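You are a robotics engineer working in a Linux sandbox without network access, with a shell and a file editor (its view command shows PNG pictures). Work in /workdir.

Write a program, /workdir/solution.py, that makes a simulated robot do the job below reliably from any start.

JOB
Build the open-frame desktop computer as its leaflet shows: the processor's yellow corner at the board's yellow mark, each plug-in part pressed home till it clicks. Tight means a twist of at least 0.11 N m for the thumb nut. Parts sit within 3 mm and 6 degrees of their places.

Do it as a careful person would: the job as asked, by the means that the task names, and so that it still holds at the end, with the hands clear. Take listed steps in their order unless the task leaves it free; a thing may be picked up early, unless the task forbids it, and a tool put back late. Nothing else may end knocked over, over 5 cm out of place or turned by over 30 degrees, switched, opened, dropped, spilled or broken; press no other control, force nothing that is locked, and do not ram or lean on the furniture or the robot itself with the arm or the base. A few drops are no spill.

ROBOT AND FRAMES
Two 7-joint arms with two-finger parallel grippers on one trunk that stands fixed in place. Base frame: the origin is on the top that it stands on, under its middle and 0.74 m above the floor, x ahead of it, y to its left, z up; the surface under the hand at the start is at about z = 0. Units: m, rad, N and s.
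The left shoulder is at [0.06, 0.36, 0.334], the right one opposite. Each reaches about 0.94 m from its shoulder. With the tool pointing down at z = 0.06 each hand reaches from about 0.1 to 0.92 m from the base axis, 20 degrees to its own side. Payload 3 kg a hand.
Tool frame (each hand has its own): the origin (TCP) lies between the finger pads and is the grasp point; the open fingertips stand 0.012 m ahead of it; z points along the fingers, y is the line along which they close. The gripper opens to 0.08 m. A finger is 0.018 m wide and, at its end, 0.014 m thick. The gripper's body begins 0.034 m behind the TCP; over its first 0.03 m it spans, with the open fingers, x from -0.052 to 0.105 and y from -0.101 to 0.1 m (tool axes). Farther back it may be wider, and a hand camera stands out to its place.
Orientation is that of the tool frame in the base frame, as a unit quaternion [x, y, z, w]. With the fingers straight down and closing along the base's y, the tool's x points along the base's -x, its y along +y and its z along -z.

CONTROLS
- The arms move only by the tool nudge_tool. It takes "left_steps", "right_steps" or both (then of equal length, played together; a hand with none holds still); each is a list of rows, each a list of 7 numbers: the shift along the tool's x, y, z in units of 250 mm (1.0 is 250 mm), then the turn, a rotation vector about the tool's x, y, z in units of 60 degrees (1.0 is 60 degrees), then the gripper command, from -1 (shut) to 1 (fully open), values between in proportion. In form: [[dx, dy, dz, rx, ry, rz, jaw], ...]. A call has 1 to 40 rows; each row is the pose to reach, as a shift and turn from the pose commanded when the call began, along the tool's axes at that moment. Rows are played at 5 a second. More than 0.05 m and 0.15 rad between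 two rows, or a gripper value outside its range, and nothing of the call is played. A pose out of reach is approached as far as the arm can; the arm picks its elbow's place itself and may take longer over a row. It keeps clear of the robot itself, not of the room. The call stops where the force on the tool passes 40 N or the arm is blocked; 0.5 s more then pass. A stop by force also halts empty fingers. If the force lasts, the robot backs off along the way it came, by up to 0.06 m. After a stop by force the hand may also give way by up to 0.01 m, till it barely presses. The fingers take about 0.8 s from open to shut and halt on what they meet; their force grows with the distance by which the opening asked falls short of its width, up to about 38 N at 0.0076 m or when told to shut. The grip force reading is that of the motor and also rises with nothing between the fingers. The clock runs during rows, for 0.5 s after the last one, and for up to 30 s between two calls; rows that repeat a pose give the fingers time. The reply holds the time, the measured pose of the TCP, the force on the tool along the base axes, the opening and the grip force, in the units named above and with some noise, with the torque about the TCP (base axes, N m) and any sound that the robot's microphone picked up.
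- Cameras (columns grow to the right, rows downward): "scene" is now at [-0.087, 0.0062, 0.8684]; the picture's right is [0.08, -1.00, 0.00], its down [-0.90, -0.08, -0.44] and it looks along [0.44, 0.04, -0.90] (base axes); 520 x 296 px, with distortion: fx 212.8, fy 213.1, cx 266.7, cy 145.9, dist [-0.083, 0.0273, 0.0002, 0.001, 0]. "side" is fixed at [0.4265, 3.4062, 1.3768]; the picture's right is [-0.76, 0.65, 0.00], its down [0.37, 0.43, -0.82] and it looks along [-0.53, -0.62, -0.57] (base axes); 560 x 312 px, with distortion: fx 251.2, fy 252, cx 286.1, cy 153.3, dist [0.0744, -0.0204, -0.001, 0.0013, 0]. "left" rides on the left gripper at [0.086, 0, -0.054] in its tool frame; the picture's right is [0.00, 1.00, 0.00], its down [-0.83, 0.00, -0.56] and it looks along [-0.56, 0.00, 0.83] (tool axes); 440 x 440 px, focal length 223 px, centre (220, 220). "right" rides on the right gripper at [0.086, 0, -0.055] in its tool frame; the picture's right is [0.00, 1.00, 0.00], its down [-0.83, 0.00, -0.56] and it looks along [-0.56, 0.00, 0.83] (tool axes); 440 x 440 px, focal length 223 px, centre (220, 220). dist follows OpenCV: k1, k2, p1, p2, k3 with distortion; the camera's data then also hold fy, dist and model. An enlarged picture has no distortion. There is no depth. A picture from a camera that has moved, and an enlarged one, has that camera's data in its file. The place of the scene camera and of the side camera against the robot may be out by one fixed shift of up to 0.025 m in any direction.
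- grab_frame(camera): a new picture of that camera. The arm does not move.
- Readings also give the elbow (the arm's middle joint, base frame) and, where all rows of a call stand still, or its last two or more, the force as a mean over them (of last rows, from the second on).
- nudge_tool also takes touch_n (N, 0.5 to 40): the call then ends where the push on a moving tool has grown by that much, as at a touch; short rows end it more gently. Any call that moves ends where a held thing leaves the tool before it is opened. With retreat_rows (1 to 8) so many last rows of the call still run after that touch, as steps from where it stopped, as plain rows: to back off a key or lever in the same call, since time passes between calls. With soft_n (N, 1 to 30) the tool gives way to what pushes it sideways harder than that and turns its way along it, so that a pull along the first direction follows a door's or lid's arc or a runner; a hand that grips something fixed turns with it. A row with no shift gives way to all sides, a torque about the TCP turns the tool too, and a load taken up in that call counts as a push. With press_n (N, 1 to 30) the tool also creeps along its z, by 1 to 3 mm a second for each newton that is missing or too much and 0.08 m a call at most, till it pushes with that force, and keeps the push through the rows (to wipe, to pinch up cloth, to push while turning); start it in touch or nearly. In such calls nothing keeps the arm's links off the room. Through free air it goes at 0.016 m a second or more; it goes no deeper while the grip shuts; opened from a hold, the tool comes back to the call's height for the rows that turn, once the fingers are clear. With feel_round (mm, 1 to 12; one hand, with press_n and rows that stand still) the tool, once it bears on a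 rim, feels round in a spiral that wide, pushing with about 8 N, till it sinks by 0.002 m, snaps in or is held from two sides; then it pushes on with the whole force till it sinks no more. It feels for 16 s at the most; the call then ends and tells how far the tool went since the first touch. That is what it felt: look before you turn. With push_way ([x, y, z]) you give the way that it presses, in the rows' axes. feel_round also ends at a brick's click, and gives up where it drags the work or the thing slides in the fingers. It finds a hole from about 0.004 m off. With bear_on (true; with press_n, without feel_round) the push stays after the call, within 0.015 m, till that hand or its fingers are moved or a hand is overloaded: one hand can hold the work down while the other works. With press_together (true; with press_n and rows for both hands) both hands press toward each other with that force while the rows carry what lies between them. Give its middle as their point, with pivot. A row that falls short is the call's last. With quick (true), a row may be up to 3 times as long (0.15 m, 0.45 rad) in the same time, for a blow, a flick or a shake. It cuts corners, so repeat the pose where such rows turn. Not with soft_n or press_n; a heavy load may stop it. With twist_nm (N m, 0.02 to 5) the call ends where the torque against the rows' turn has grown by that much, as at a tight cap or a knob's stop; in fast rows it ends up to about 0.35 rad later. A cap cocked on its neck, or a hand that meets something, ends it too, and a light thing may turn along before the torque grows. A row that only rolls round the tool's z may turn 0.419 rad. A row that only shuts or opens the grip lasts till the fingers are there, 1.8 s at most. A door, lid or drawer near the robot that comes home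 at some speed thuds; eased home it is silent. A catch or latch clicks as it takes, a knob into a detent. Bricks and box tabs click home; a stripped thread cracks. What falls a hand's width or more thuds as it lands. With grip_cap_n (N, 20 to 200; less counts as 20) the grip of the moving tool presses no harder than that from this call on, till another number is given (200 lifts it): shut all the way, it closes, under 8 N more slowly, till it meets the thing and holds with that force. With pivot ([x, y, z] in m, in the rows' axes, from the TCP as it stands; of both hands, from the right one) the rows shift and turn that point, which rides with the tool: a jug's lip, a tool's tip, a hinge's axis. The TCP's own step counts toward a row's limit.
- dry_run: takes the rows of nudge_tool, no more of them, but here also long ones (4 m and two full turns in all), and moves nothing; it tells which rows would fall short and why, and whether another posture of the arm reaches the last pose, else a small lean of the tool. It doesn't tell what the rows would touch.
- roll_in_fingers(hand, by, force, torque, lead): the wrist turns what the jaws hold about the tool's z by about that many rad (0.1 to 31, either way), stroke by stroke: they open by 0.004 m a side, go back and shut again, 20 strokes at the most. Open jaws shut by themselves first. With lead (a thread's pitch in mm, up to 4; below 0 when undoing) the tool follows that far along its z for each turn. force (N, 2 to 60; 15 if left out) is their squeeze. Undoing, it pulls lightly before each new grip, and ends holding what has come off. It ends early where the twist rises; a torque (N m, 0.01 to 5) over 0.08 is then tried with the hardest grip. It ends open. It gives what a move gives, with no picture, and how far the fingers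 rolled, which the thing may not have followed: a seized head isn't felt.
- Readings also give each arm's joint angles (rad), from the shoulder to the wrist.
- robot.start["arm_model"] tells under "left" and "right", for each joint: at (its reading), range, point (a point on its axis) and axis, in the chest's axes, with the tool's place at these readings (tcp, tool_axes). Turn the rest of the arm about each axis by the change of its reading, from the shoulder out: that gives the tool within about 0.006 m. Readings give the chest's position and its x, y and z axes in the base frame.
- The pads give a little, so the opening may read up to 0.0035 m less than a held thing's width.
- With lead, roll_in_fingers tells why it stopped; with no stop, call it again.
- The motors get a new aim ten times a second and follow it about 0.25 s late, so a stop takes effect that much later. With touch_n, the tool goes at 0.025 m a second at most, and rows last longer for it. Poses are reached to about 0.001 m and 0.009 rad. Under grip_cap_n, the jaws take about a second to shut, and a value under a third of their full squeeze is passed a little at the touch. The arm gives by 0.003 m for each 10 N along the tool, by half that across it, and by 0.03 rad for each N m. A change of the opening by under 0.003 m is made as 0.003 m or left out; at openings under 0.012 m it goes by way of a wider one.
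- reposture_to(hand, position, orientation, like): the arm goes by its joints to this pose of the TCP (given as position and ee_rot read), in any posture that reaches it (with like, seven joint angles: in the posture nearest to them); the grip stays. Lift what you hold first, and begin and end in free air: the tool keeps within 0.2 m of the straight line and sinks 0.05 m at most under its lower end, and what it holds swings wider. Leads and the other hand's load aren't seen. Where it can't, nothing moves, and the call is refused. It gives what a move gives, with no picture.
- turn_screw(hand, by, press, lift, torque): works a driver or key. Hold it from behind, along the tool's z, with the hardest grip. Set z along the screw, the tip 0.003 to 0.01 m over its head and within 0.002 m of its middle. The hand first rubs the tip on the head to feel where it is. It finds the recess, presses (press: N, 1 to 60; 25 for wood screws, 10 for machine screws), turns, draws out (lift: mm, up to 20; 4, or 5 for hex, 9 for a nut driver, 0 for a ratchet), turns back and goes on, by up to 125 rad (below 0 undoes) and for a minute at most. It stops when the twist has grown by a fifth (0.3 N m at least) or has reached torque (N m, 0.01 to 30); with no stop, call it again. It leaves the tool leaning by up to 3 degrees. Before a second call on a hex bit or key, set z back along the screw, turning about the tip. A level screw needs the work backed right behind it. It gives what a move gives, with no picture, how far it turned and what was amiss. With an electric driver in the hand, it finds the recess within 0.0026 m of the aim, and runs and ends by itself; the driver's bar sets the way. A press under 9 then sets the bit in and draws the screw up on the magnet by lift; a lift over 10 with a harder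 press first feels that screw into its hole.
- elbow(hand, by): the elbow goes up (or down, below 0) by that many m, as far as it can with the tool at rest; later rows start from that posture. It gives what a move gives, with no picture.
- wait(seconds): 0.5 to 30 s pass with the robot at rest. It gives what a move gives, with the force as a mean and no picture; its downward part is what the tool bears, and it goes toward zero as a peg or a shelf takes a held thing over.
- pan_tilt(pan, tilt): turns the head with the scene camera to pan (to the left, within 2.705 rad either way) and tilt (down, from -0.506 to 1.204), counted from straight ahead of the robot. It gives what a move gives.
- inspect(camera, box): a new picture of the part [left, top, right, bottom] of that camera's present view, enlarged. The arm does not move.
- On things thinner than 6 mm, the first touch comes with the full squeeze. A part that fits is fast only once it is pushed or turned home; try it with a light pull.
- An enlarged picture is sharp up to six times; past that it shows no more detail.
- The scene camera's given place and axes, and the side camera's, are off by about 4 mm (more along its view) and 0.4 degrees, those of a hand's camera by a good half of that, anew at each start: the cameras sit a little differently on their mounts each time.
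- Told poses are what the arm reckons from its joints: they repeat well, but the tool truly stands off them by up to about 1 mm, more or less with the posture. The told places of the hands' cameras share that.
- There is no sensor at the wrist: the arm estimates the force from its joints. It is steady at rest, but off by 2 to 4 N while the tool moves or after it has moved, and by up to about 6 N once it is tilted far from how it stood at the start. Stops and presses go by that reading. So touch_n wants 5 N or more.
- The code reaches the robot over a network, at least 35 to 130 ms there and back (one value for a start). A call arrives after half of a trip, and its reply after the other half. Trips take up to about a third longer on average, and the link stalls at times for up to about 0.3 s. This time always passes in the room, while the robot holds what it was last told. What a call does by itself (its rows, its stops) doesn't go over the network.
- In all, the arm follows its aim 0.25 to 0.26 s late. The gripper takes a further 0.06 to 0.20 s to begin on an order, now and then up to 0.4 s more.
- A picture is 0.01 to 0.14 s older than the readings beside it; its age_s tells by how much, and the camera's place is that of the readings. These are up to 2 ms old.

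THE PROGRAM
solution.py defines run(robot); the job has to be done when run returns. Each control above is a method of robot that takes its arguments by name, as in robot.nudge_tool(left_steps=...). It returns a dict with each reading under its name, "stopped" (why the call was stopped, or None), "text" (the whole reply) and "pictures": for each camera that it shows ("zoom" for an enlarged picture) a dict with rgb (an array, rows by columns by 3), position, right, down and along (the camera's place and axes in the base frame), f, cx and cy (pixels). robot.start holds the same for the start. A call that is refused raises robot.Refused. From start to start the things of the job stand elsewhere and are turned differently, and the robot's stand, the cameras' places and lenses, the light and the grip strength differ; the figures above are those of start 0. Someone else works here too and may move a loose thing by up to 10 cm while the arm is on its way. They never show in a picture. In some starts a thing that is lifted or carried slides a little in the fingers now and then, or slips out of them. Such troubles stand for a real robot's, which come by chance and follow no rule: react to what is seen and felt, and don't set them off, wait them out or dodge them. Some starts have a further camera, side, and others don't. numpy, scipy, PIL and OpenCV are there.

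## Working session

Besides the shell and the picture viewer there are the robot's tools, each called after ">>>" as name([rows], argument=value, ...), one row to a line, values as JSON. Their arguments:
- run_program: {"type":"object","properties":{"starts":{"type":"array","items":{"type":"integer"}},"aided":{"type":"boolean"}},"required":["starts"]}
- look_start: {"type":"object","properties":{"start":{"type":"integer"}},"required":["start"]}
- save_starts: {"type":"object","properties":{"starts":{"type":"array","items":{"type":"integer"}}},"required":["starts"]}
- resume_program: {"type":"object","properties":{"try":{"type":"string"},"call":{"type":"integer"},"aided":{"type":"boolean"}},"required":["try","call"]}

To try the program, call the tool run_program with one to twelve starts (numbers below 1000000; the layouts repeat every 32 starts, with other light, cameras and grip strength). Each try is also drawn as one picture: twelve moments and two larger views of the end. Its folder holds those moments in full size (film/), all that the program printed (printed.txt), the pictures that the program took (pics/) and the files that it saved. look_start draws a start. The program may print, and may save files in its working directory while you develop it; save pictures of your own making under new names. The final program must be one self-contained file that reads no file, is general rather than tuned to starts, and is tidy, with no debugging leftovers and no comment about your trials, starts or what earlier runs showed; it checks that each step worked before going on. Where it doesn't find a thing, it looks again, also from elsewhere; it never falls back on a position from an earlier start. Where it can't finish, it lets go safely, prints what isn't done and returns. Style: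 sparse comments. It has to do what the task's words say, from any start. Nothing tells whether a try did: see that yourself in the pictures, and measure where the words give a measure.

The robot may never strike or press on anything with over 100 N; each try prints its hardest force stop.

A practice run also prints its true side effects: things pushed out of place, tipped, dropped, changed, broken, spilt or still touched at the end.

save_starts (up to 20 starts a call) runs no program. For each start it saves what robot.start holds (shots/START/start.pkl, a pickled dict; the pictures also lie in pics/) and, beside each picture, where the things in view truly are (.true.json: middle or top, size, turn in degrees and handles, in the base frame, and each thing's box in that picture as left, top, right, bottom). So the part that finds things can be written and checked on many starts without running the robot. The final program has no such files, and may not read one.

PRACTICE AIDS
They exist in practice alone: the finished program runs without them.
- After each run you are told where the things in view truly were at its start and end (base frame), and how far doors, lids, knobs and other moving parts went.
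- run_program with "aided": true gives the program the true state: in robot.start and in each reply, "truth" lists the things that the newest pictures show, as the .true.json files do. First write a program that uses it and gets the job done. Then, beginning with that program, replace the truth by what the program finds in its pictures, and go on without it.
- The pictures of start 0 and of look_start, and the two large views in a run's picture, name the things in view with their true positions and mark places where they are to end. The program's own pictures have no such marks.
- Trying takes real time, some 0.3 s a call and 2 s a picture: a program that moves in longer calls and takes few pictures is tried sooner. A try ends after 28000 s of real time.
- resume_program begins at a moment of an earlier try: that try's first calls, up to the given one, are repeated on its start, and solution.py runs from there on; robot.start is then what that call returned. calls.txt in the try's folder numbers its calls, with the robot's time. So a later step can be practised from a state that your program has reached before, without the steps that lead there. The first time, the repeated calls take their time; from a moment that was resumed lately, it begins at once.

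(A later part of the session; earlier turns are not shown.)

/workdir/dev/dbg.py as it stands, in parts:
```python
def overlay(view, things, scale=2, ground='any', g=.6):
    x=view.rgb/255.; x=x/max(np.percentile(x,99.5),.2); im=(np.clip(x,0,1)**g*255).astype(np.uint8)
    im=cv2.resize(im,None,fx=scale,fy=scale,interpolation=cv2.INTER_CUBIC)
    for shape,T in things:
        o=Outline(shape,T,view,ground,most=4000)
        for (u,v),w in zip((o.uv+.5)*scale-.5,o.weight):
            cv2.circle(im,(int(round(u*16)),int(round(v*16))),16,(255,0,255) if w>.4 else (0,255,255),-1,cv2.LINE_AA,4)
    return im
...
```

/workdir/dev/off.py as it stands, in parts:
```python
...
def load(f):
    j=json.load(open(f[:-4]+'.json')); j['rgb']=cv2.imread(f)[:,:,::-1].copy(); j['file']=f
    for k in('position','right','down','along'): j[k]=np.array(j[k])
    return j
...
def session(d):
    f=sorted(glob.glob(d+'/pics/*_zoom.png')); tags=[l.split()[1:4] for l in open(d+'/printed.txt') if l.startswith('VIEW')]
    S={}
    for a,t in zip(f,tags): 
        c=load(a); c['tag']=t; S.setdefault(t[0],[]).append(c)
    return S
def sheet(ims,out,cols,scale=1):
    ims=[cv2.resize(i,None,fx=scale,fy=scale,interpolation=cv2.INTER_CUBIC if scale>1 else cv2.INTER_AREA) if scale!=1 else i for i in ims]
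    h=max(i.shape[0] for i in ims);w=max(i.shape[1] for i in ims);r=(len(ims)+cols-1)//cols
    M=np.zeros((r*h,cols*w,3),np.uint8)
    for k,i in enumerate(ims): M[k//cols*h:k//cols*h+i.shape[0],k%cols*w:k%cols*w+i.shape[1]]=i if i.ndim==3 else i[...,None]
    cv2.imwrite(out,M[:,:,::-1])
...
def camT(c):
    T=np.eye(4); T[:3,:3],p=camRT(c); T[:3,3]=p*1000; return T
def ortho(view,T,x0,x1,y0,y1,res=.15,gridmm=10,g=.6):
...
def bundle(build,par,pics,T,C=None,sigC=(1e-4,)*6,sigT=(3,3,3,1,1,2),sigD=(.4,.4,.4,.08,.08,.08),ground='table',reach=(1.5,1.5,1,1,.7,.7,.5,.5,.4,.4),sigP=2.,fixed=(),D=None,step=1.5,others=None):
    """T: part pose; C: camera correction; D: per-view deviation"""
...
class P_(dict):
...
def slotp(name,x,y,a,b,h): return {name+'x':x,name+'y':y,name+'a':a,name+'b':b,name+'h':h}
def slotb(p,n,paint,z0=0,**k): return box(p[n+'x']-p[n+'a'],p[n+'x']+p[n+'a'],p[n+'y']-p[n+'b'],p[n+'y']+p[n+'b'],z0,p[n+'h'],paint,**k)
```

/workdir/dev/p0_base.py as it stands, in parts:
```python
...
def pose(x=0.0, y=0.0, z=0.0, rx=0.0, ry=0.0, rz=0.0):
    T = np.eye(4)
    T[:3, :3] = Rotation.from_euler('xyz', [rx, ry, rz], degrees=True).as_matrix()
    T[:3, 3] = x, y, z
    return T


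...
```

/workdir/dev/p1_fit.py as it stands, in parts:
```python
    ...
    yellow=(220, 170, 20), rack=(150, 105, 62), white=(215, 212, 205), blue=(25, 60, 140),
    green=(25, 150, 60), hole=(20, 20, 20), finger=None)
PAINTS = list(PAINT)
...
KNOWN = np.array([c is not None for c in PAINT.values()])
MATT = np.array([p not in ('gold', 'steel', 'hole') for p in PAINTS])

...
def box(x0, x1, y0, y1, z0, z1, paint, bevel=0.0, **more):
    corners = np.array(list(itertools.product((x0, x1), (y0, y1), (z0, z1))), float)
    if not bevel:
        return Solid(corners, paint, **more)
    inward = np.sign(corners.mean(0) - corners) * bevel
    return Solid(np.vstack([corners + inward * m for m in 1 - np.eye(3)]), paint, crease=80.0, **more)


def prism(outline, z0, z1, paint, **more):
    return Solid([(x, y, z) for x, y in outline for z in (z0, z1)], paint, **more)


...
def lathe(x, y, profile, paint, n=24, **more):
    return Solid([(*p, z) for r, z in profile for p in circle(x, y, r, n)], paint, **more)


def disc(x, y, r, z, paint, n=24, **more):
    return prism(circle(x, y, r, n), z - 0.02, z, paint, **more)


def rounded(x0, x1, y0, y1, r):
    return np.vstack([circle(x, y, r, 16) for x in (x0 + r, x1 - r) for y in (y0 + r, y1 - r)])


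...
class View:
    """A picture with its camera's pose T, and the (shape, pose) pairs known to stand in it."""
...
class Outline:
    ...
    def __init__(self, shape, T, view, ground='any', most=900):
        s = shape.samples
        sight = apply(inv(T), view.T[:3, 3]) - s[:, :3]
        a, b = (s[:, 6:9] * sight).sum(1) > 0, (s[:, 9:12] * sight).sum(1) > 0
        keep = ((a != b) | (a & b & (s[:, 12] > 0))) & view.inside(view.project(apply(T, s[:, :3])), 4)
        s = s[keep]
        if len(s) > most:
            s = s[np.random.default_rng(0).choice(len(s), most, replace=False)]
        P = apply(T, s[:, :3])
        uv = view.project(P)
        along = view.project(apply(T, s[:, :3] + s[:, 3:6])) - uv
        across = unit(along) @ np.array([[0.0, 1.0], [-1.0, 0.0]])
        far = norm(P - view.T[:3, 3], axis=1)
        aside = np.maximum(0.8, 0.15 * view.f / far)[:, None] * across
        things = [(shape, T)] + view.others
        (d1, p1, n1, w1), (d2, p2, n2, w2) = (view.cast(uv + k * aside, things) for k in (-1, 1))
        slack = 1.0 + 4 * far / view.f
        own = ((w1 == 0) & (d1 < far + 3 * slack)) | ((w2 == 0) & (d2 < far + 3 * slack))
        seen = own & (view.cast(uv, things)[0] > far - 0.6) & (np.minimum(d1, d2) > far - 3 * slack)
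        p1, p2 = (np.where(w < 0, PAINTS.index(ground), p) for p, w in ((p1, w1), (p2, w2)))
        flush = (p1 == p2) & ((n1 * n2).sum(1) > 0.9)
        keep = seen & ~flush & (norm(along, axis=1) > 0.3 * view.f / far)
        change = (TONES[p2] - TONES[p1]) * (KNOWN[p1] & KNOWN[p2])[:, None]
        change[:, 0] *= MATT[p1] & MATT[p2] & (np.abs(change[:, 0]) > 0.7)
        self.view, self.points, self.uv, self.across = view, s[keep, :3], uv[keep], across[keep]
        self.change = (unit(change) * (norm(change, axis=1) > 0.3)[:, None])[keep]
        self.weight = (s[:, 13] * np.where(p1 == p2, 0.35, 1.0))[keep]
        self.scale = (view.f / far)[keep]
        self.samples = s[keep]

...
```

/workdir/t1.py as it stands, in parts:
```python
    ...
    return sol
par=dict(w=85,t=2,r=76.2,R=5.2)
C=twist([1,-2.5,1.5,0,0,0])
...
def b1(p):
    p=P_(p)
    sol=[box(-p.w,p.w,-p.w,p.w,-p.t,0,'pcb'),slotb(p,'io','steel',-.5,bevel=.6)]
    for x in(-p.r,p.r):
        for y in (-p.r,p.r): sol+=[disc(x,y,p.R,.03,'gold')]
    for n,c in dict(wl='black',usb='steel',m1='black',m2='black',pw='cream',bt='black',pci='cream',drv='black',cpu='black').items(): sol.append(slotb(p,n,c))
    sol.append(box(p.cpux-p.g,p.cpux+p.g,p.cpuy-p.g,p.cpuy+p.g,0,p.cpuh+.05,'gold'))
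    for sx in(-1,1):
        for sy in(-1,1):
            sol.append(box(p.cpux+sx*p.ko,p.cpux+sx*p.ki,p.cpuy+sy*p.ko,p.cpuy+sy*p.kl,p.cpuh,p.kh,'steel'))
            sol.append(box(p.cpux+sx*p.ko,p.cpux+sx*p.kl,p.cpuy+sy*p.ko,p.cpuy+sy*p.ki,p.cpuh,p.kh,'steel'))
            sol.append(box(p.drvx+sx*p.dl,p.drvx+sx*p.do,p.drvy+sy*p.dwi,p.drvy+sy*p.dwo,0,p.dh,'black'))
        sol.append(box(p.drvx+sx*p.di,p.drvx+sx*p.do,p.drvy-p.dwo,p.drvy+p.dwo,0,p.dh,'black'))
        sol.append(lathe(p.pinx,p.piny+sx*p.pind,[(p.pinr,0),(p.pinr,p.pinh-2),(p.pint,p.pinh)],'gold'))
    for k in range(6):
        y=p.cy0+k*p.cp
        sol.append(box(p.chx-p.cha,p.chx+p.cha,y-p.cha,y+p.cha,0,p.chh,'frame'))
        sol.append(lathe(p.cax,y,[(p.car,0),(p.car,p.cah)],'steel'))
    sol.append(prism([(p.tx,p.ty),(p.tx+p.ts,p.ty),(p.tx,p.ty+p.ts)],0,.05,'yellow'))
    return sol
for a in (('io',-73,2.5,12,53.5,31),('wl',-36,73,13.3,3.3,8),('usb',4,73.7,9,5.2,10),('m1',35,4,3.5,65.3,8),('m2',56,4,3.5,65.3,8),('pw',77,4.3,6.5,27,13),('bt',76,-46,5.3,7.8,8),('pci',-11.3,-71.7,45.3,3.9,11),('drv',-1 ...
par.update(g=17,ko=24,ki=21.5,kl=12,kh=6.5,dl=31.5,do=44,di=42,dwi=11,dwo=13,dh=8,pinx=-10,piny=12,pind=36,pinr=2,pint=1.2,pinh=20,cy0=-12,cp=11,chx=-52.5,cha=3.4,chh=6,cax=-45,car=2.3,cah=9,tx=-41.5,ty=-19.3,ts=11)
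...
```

View /workdir/v/a.png

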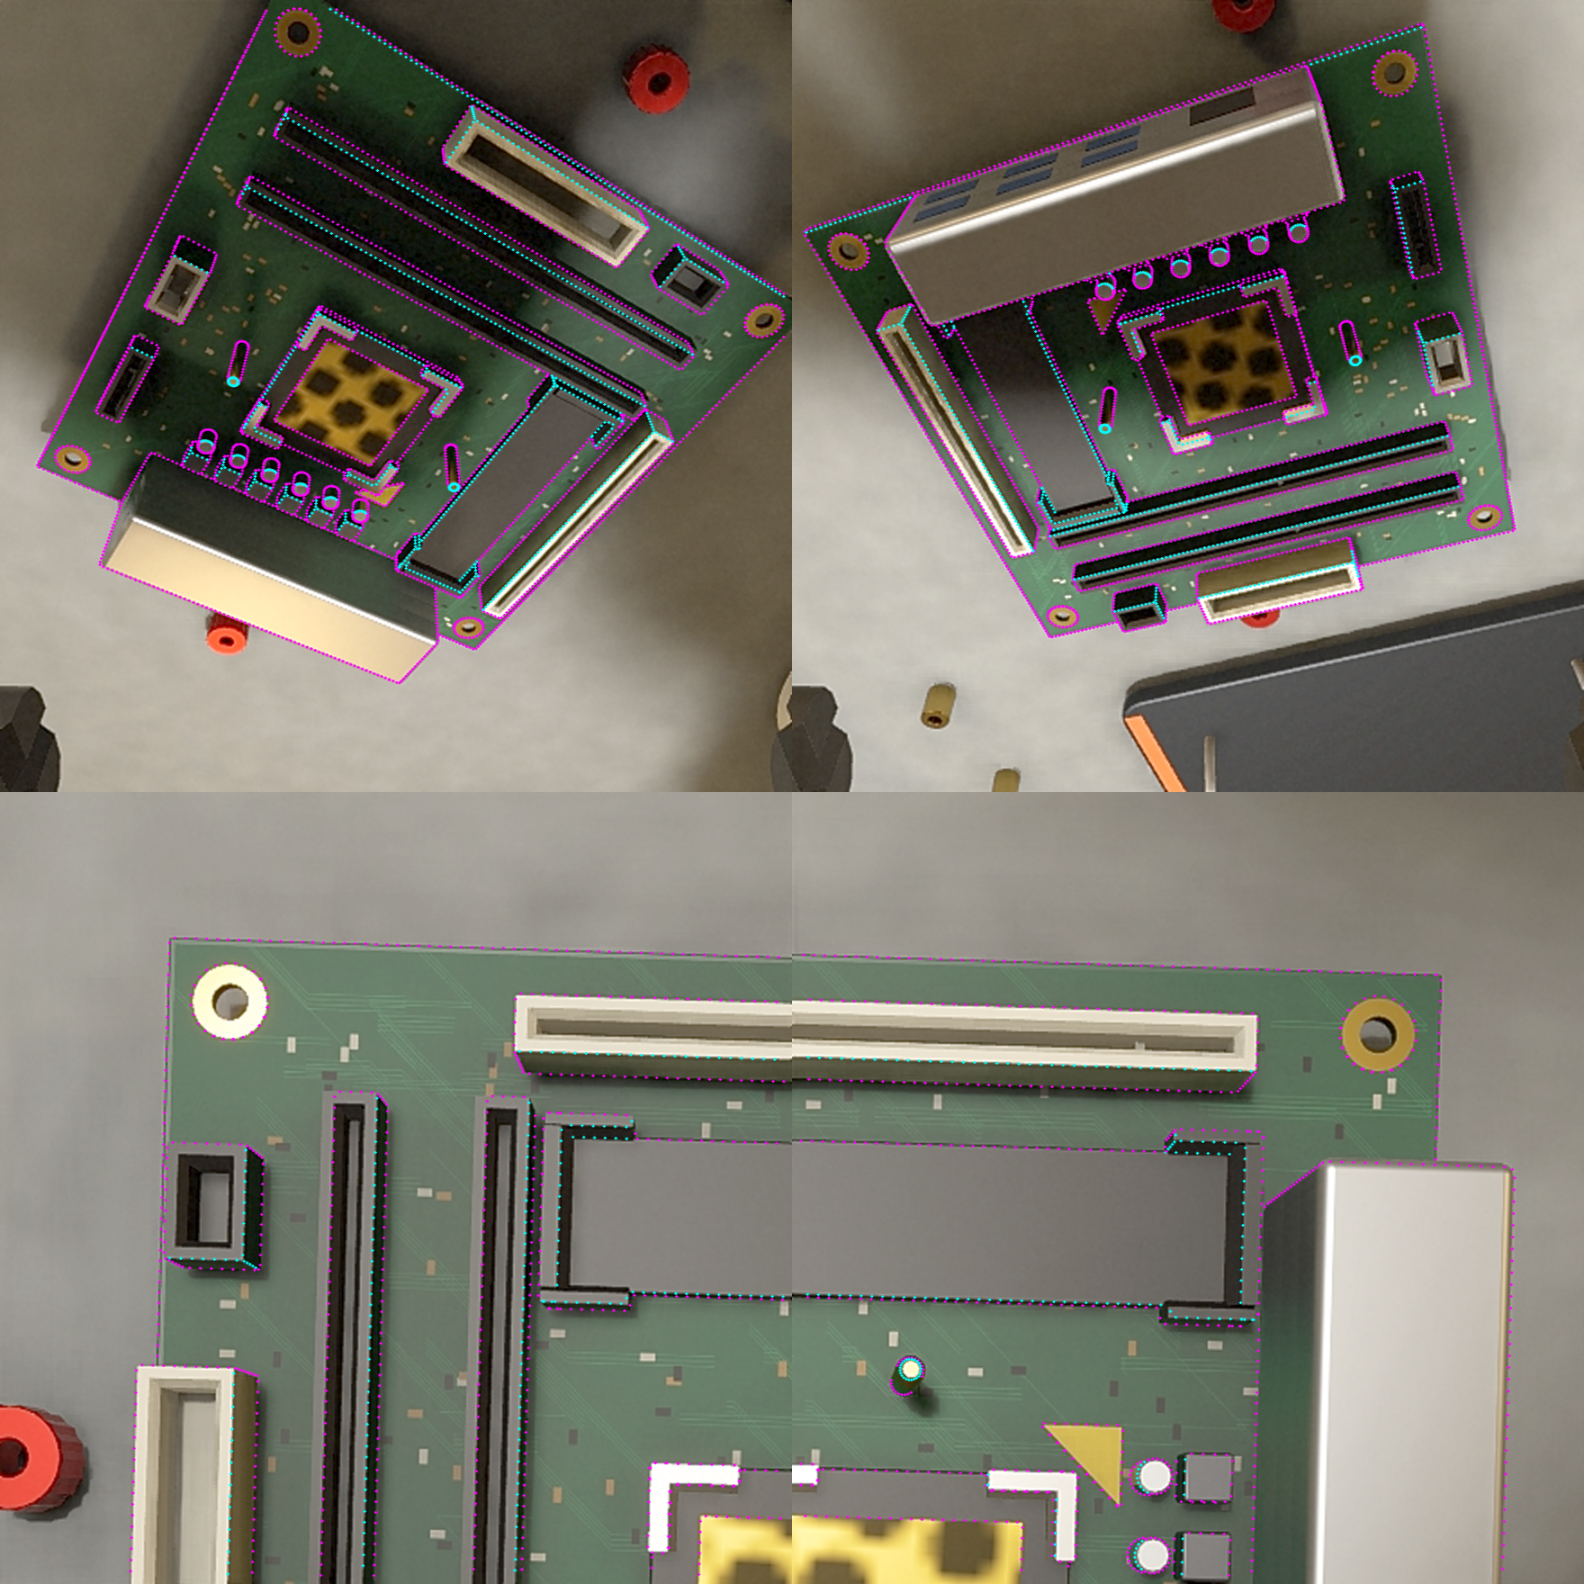

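```bash
cd /workdir; python3 - <<'E'
import re
s=open('dev/p1_fit.py').read()
s=s.replace("hole=(20, 20, 20), finger=None)","hole=(20, 20, 20), mouth=None, finger=None)")
s=s.replace("MATT = np.array([p not in ('gold', 'steel', 'hole') for p in PAINTS])","PALE = np.array([p in ('cream', 'white') for p in PAINTS])")
s=s.replace("change[:, 0] *= MATT[p1] & MATT[p2] & (np.abs(change[:, 0]) > 0.7)","change[:, 0] *= (PALE[p1] | PALE[p2]) & (np.abs(change[:, 0]) > 0.7)")
open('dev/p1_fit.py','w').write(s)
s=open('t1.py').read()
s=s.replace("    sol.append(box(p.cpux-p.g","""    for n in ('wl','usb','m1','m2','pw','bt','pci'): sol.append(box(p[n+'x']-p[n+'a']+p[n+'i'],p[n+'x']+p[n+'a']-p[n+'i'],p[n+'y']-p[n+'b']+p[n+'i'],p[n+'y']+p[n+'b']-p[n+'i'],p[n+'h'],p[n+'h']+.02,'mouth'))
    sol.append(box(p.cpux-p.g""")
s=s[:s.index("par=dict(w=85")]+s[s.index("def b1"):s.index("for a in (('io'")]+'''
par,T,C,D=pickle.load(open('v/board.pk','rb'))
for k in par: par[k]*=76/76.25
par.update(r=76,m1a=3.7,m2a=3.7,m1b=66.3,m2b=66.3,m1x=35,m2x=56,t=2.4,w=85,**{n+'i':1.6 for n in ('wl','usb','m1','m2','pw','bt','pci')})
par,T,C,D,views,sh=bundle(b1,par,pics,T,C,sigC=(3,3,3,.4,.4,.4),D=D,reach=(.7,.7,.5,.5,.4,.4,.4),fixed=('r',))
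print(D.std(0))
pickle.dump((par,T,C,D),open('v/board2.pk','wb'))
'''
open('t2.py','w').write(s)
E
python3 t2.py
cat > t3.py <<'E'
import sys,time,pickle; sys.path.insert(0,'dev')
from off import *
S=session('runs/005_start0')
CL=pickle.load(open('v/board2.pk','rb'))[2]
ims=[]
def fr(p):
    p=P_(p)
    sol=[prism(rounded(-p.w,p.w,-p.w,p.w,p.rr),0,p.h,'frame'),box(-p.sw,p.sw,p.s0,p.s1,p.h,p.h+.3,'stripe')]
    for x in(-p.r,p.r):
        for y in (-p.r,p.r): sol+=[lathe(x+p.ox,y+p.oy,[(p.sr,p.h),(p.sr,p.top-p.tl),(p.tr,p.top)],'steel')]
    return sol
par=dict(w=107.5,rr=10,h=8,sw=100,s0=-105,s1=-97,r=76,ox=0,oy=0,sr=2,top=38,tl=3,tr=1)
v=View(S['frame'][0],camT(S['frame'][0])@CL)
ims.append(ortho(v,pose(363,80,8,rz=-91),-115,115,-115,115,.3))
par,T,C,D,views,sh=bundle(fr,par,S['frame'],pose(363,80,0,rz=-91),CL,sigT=(3,3,.3,.2,.2,2),reach=(3,3,2,2,1.5,1,1,.7,.7,.5,.5))
ims.append(overlay(views[1],[(sh,T)],2)[:766,:766]); 
def cpu(p):
    p=P_(p)
    return [box(-p.w,p.w,-p.w,p.w,0,p.t,'pcb'),box(-p.l,p.l,-p.l,p.l,p.t,p.h,'steel',bevel=.35),prism([(-p.a,-p.a),(-p.a+p.s,-p.a),(-p.a,-p.a+p.s)],p.h,p.h+.05,'yellow')]
par,T,C,D,views,sh=bundle(cpu,dict(w=20,t=1.6,l=16.5,h=4.8,a=15.5,s=12),S['cpu'],pose(530,299,0,rz=92),CL,sigT=(3,3,.3,.2,.2,2),step=1)
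ims.append(overlay(views[2],[(sh,T)],1))
def sp(p):
    p=P_(p)
    return [lathe(0,0,[(p.r,0),(p.r,p.h-.4),(p.r-.4,p.h)],'gold',32),disc(0,0,p.i,p.h+.03,'mouth',32)]
par,T,C,D,views,sh=bundle(sp,dict(r=6,h=14,i=3.1),S['spacer'],pose(515,217,0),CL,sigT=(3,3,.3,.2,.2,0),step=.7)
ims.append(overlay(views[1],[(sh,T)],1))
def nut(p):
    p=P_(p)
    return [lathe(0,0,[(p.r,0),(p.r,p.h)],'red',32),disc(0,0,p.i,p.h+.03,'mouth',32)]
par,T,C,D,views,sh=bundle(nut,dict(r=8,h=10,i=3.1),S['nut'],pose(331,220,0),CL,sigT=(3,3,.3,.2,.2,0),step=.7)
ims.append(overlay(views[1],[(sh,T)],1))
a=np.zeros((766,1532,3),np.uint8); a[:,:766]=ims[0][:766,:766]; a[:,766:]=ims[1]
b=np.zeros((440,1532,3),np.uint8); b[:,:1320]=np.hstack(ims[2:])
sheet([np.vstack([a,b])],'v/a.png',1)
E
python3 t3.py
```

```text
w=84.73 t=3.09? R=5.47 iox=-72.54 ioy=2.33 ioa=12.29 iob=53.59 ioh=29.50 wlx=-36.02 wly=72.99 wla=13.40 wlb=3.71 wlh=6.99 usbx=3.98 usby=72.95 usba=9.14 usbb=5.38 usbh=11.96 m1x=35.10 m1y=4.83 m1a=2.92 m1b=65.01 m1h=7.36 m2x=56.08 m2y=3.95 m2a=2.91 m2b=65.83 m2h=7.27 pwx=76.93 pwy=4.00 pwa=6.51 pwb=27.04 pwh=12.15 btx=75.92 bty=-45.94 bta=5.36 btb=7.88 bth=8.85 pcix=-11.02 pciy=-71.09 pcia=45.06 pcib=3.87 pcih=11.58 drvx=-14.06 drvy=-46.92 drva=42.86? drvb=10.67 drvh=3.12 cpux=-10.01 cpuy=12.04 cpua=23.73 cpub=23.77 cpuh=3.01 g=17.11 ko=24.28 ki=21.42 kl=11.81 kh=5.88 dl=32.12 do=44.27 di=41.80 dwi=11.34 dwo=12.97 dh=7.31 pinx=-10.00 piny=12.00 pind=36.54 pinr=1.81 pint=1.37 pinh=18.76? cy0=-11.99 cp=11.01 chx=-52.40 cha=3.25 chh=5.96 cax=-44.99 car=2.48 cah=5.71 tx=-41.35 ty=-19.33 ts=12.00 wli=1.60 usbi=1.83 m1i=-0.00 m2i=-0.02 pwi=1.84 bti=1.61 pcii=2.12
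T [345.66, 329.01, 23.83, 0.09, -0.23, -91.83] C [-2.07 -2.24  1.68  0.   -0.04  0.04] score 0.70
[0.166 0.15  0.221 0.031 0.028 0.039]
w=107.69 rr=11.58? h=9.22? sw=101.26? s0=-106.57 s1=-98.36 r=76.59 ox=-0.28 oy=-0.28 sr=2.17 top=35.11? tl=1.44? tr=1.87
T [362.25, 78.12, 1.11, -0.18, -0.14, -91.39] C [-2.07 -2.24  1.68  0.   -0.04  0.04] score 0.87
w=20.13 t=1.41 l=16.56 h=4.47 a=15.02 s=11.85
T [529.55, 297.99, 0.04, -0.05, 0.17, 91.75] C [-2.07 -2.24  1.68  0.   -0.04  0.04] score 0.80
r=5.98 h=13.80 i=3.13
T [514.84, 215.67, 0.12, -0.06, 0.01, -0.0] C [-2.07 -2.24  1.68  0.   -0.04  0.04] score 0.82
r=7.93 h=9.09 i=2.59
T [331.18, 219.11, 0.14, -0.01, -0.04, 0.0] C [-2.07 -2.24  1.68  0.   -0.04  0.04] score 0.84
```

View /workdir/v/a.png

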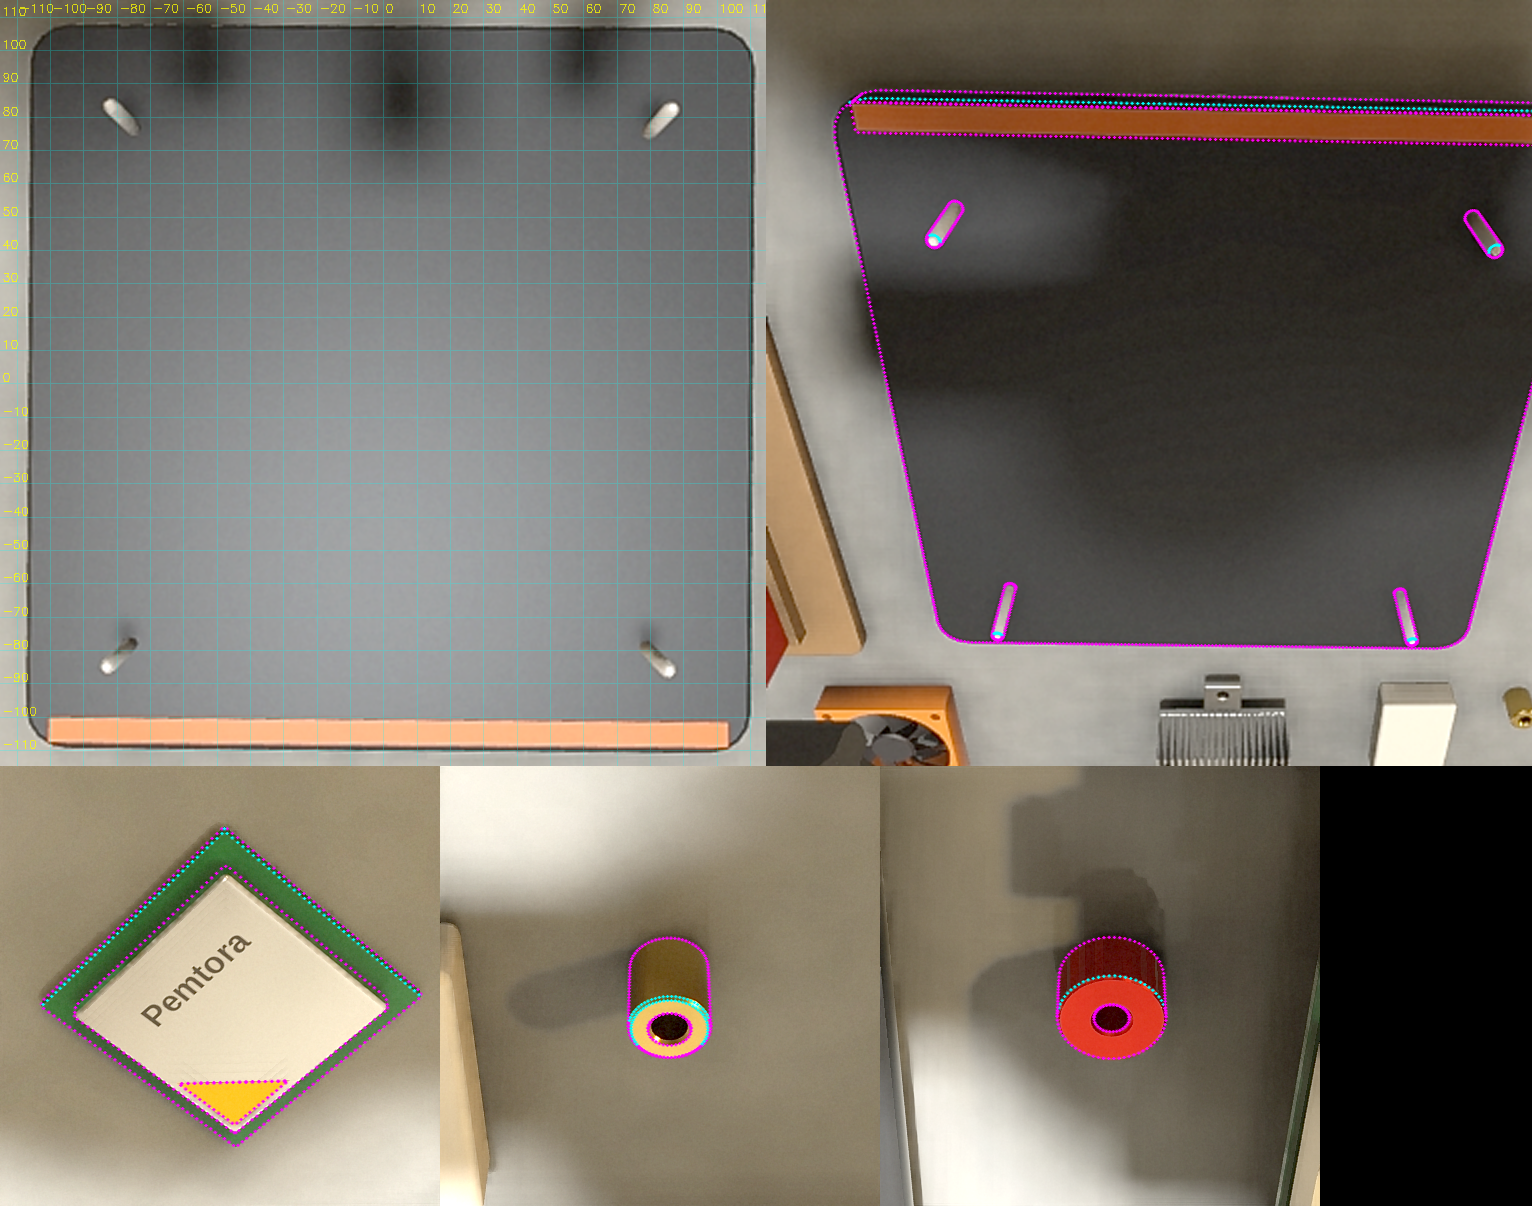

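```bash
cd /workdir; grep -h -o '{"name": "card holder[^}]*}' shots/*/pics/*.json | head -2; grep -h -o '{"name": "processor block[^}]*}' shots/*/pics/*.json | head -2; grep -h -o '"name": "[^"]*"' shots/*/pics/*.true.json | sort | uniq -c
cat > t4.py <<'E'
import sys,time,pickle; sys.path.insert(0,'dev')
from off import *
S=session('runs/005_start0')
ims=[]
def fan(p):
    p=P_(p)
    return [box(-p.w,p.w,-p.w,p.w,0,p.h,'orange'),disc(0,0,p.R,p.h+.03,'black',48)]+[disc(x*p.d,y*p.d,p.r,p.h+.03,'hole',16) for x in(-1,1) for y in (-1,1)]
par,T,C,D,views,sh=bundle(fan,dict(w=28,h=14,R=26,d=23.5,r=2),S['fan'],pose(534,-63,0,rz=-91),sigC=(3,3,3,.2,.2,.2),sigT=(3,3,.3,.2,.2,2),reach=(4,4,3,3,2,2,1.5,1,1,.7,.7,.5,.5),fixed=('w','h'))
print(D)
pickle.dump(C,open('v/CR.pk','wb'))
ims.append(overlay(views[2],[(sh,T)],1))
v=View(S['rack'][0],camT(S['rack'][0])@C)
a=ortho(v,pose(365,-180,8,rz=-90),-130,130,-130,130,.3)
v=View(S['sink'][0],camT(S['sink'][0])@C)
b=ortho(v,pose(541,85,34,rz=-90),-40,40,-50,50,.115,5)
sheet([a,b],'v/a.png',2)
E
python3 t4.py
```

```text
{"name": "card holder", "centre": [0.361, -0.33, 0.01], "size": [0.23, 0.235, 0.02], "yaw": -90.0, "tilt": 0, "foot_top_z": [0.0, 0.02]}
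{"name": "card holder", "centre": [0.361, -0.33, 0.01], "size": [0.23, 0.235, 0.02], "yaw": -90.0, "tilt": 0, "foot_top_z": [0.0, 0.02], "box": [95, 0, 311, 87]}
{"name": "processor block", "centre": [0.422, 0.0, 0.007], "size": [0.032, 0.052, 0.014], "yaw": -54.0, "tilt": 0, "foot_top_z": [0.0, 0.014], "box": [23, 0, 67, 50]}
{"name": "processor block", "centre": [0.422, 0.0, 0.007], "size": [0.032, 0.052, 0.014], "yaw": -54.0, "tilt": 0, "foot_top_z": [0.0, 0.014], "box": [431, 74, 440, 93]}
     38 "name": "boot stick"
    114 "name": "brass spacer"
     11 "name": "card holder"
     15 "name": "computer leaflet"
     43 "name": "cooling fan"
     58 "name": "drive module"
     61 "name": "graphics card"
     47 "name": "heat sink"
     61 "name": "main board"
    122 "name": "memory module"
     61 "name": "open computer frame"
     47 "name": "power button module"
     61 "name": "power module"
      7 "name": "processor block"
     61 "name": "processor"
    121 "name": "thumb nut"
     42 "name": "wireless card"
R=25.79 d=23.47 r=1.84
T [533.53, -63.62, 0.04, -0.09, -0.05, -90.8] C [ 1.67  0.23 -1.73 -0.09 -0.03 -0.04] score 0.81
[[-0.196 -0.06   0.296  0.004 -0.028  0.018]
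 [ 0.199  0.022  0.069 -0.03   0.015 -0.003]
 [ 0.091 -0.228 -0.019  0.044 -0.001  0.024]
 [ 0.094  0.054  0.259  0.022  0.013 -0.02 ]
 [-0.159  0.216 -0.637 -0.053 -0.003 -0.025]]
```

View /workdir/v/a.png

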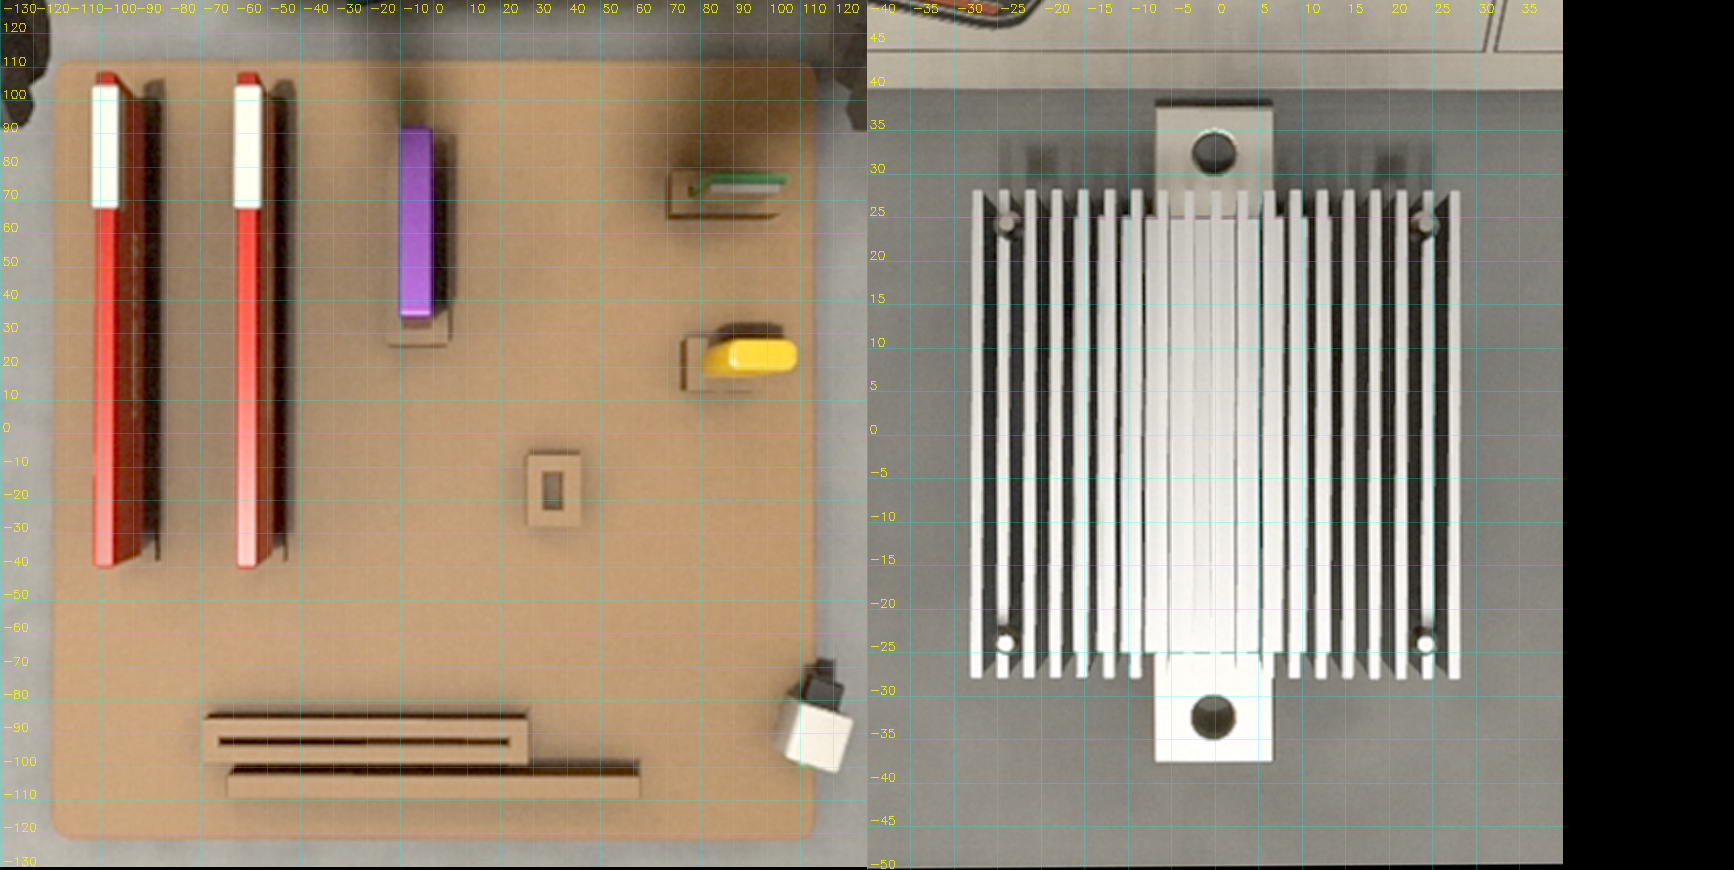

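```bash
cd /workdir; cat > t5.py <<'E'
import sys,time,pickle; sys.path.insert(0,'dev')
from off import *
S=session('runs/005_start0'); C=pickle.load(open('v/CR.pk','rb'))
ims=[]
def rack(p):
    p=P_(p)
    sol=[prism(rounded(-p.a,p.a,-p.b,p.b,p.rr),0,p.h,'rack')]
    for n in('m1','m2','pw','wl','usb','bt','g','gr'): sol.append(slotb(p,n,'rack'))
    for n in('bt','g'): sol.append(box(p[n+'x']-p[n+'u'],p[n+'x']+p[n+'u'],p[n+'y']-p[n+'v'],p[n+'y']+p[n+'v'],p[n+'h'],p[n+'h']+.03,'mouth'))
    for n in('m1','m2'):
        x,y=p[n+'x'],p[n+'y']
        sol.append(box(x-p.ma,x+p.ma,y-p.mb,y+p.mb,p.m0,p.mt,'red',bevel=.4))
        sol.append(box(x-p.la,x+p.la,y+p.l0,y+p.l1,p.lz,p.mt+.3,'white'))
    sol.append(box(p.Px-p.Pa,p.Px+p.Pa,p.Py-p.Pb,p.Py+p.Pb,p.P0,p.Pt,'purple',bevel=.6))
    sol.append(box(p.Ux-p.Ua,p.Ux+p.Ua,p.Uy-p.Ub,p.Uy+p.Ub,p.U0,p.Ut,'yellow',bevel=1.2))
    sol.append(box(p.Wx-p.Wa,p.Wx+p.Wa,p.Wy-p.Wb,p.Wy+p.Wb,10,p.Wt,'pcb'))
    sol.append(box(p.Wx-p.Sa,p.Wx+p.Sa,p.Wy-p.Sb,p.Wy,p.S0,p.St,'steel'))
    return sol
par=dict(a=115,b=117.5,rr=6,h=8,btu=3.2,btv=5.7,gu=42,gv=1.1,ma=2.8,mb=66.5,m0=15,mt=43,la=3.3,l0=30,l1=63,lz=37,Px=-5,Py=61,Pa=4.5,Pb=25,P0=20,Pt=49,Ux=85,Uy=26,Ua=9,Ub=4,U0=21,Ut=52,Wx=85,Wy=73.5,Wa=10.5,Wb=.8,Wt=41,Sa=9,Sb=3,S0=18,St=39)
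for a in(('m1',-88,36,6,69,14),('m2',-50,36,6,69,14),('pw',-5,61,9,29,17),('wl',85,74,16,6.5,14),('usb',85,26,11.5,7.5,18),('bt',35,-11,7.7,10.5,15),('g',-20,-85,47,6.3,17),('gr',0,-97,60,3.5,20)): par.update(slotp(*a))
pics=S['rack']+S['mem']+S['small']
par,T,C,D,views,sh=bundle(rack,par,pics,pose(360,-180,0,rz=-90),C,sigC=(2,2,2,.2,.2,.2),sigT=(3,3,.3,.2,.2,2),reach=(2.5,2,2,1.5,1.5,1,1,.7,.7,.5,.5),fixed=('a','b'))
print(D.std(0)); pickle.dump(C,open('v/CR2.pk','wb'))
ims+= [overlay(views[i],[(sh,T)],1.2) for i in(4,7,9,12,14,17)]
def sink(p):
    p=P_(p)
    sol=[box(x-p.t,x+p.t,-p.w,p.w,p.b,p.h,'steel') for x in np.arange(-9,10)*p.pitch]+[box(-p.w,p.w,-p.w,p.w,0,p.b,'steel'),box(-p.ew,p.ew,-p.el,p.el,p.e0,p.e1,'steel')]
    sol+=[disc(0,s*p.hy,p.hr,p.e1+.03,'mouth') for s in(-1,1)]+[lathe(x*p.d,y*p.d,[(p.pr,p.h),(p.pr,p.top-1),(p.pr-.5,p.top)],'steel',16) for x in(-1,1) for y in (-1,1)]
    return sol
par,T,C,D,views,sh=bundle(sink,dict(t=.6,w=28,b=6,h=34,pitch=3.045,ew=7.5,el=42.5,e0=4,e1=6,hy=36.5,hr=2.8,d=23.5,pr=1.5,top=40),S['sink'],pose(541,85,0,rz=-90),C,sigT=(3,3,.3,.2,.2,2),reach=(1.2,1,1,.7,.7,.5,.5))
ims+= [overlay(views[i],[(sh,T)],1.2) for i in(2,4)]
def drive(p):
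    p=P_(p)
    return [box(-p.a,p.a,-p.b,p.b,0,p.t,'black'),box(-p.a2,p.a2,-p.b2,p.b2,p.t,p.m,'teal')]+[box(-p.a2,p.a2,y-p.f,y+p.f,p.m,p.h,'teal') for y in np.arange(-2,3)*p.pitch]
par,T,C,D,views,sh=bundle(drive,dict(a=40,b=10,t=2,a2=39,b2=10,m=8,h=13,f=1,pitch=4.5),S['drive'],pose(516,-189,0,rz=-74),C,sigT=(3,3,.3,.2,.2,2),reach=(1.5,1.2,1,1,.7,.7,.5,.5))
ims+= [overlay(views[i],[(sh,T)],1.2) for i in(2,)]
sheet(ims,'v/a.png',3)
E
python3 t5.py
```

```text
rr=6.06 h=5.74 btu=2.58 btv=5.30 gu=42.49? gv=1.18 ma=3.02 mb=65.89 m0=14.24 mt=41.74 la=3.56 l0=29.65 l1=62.21 lz=35.04 Px=-5.02 Py=60.07 Pa=4.42 Pb=24.56 P0=18.37 Pt=47.62 Ux=85.11 Uy=25.15 Ua=8.71 Ub=3.84 U0=17.66? Ut=50.68? Wx=85.07 Wy=73.76 Wa=10.29 Wb=0.81 Wt=39.15? Sa=9.05 Sb=3.74 S0=14.36? St=36.24? m1x=-87.82 m1y=35.04 m1a=6.44 m1b=68.15? m1h=14.38? m2x=-49.92 m2y=35.03 m2a=6.61 m2b=67.98? m2h=14.81? pwx=-5.04 pwy=60.09 pwa=8.83 pwb=29.32 pwh=16.70? wlx=84.45? wly=74.69? wla=15.39? wlb=5.95? wlh=7.47? usbx=85.22 usby=25.10 usba=11.41 usbb=7.54 usbh=16.32? btx=34.92 bty=-12.01 bta=8.05? btb=10.35? bth=14.50? gx=-19.91 gy=-85.07 ga=47.55? gb=6.69 gh=16.00? grx=0.21? gry=-97.28 gra=59.55? grb=3.38 grh=18.07?
T [360.39, -180.27, 0.36, -0.12, -0.09, -89.95] C [ 0.83 -0.99 -1.05 -0.16  0.12 -0.21] score 0.74
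[0.216 0.222 0.308 0.05  0.033 0.045]
t=0.72 w=28.01 b=8.33? h=33.78? pitch=3.04 ew=7.60 el=42.31 e0=4.69? e1=7.50? hy=36.44 hr=2.79 d=23.44 pr=1.52 top=39.44?
T [540.68, 84.75, 0.15, -0.14, -0.08, -89.93] C [ 0.83 -0.99 -1.05 -0.16  0.12 -0.21] score 0.70
a=39.59 b=9.89 t=1.96 a2=39.54 b2=9.90 m=9.51 h=12.38 f=0.90 pitch=4.51
T [515.67, -189.38, -0.26, -0.28, 0.01, -74.16] C [ 0.83 -0.99 -1.05 -0.16  0.12 -0.21] score 0.81
```

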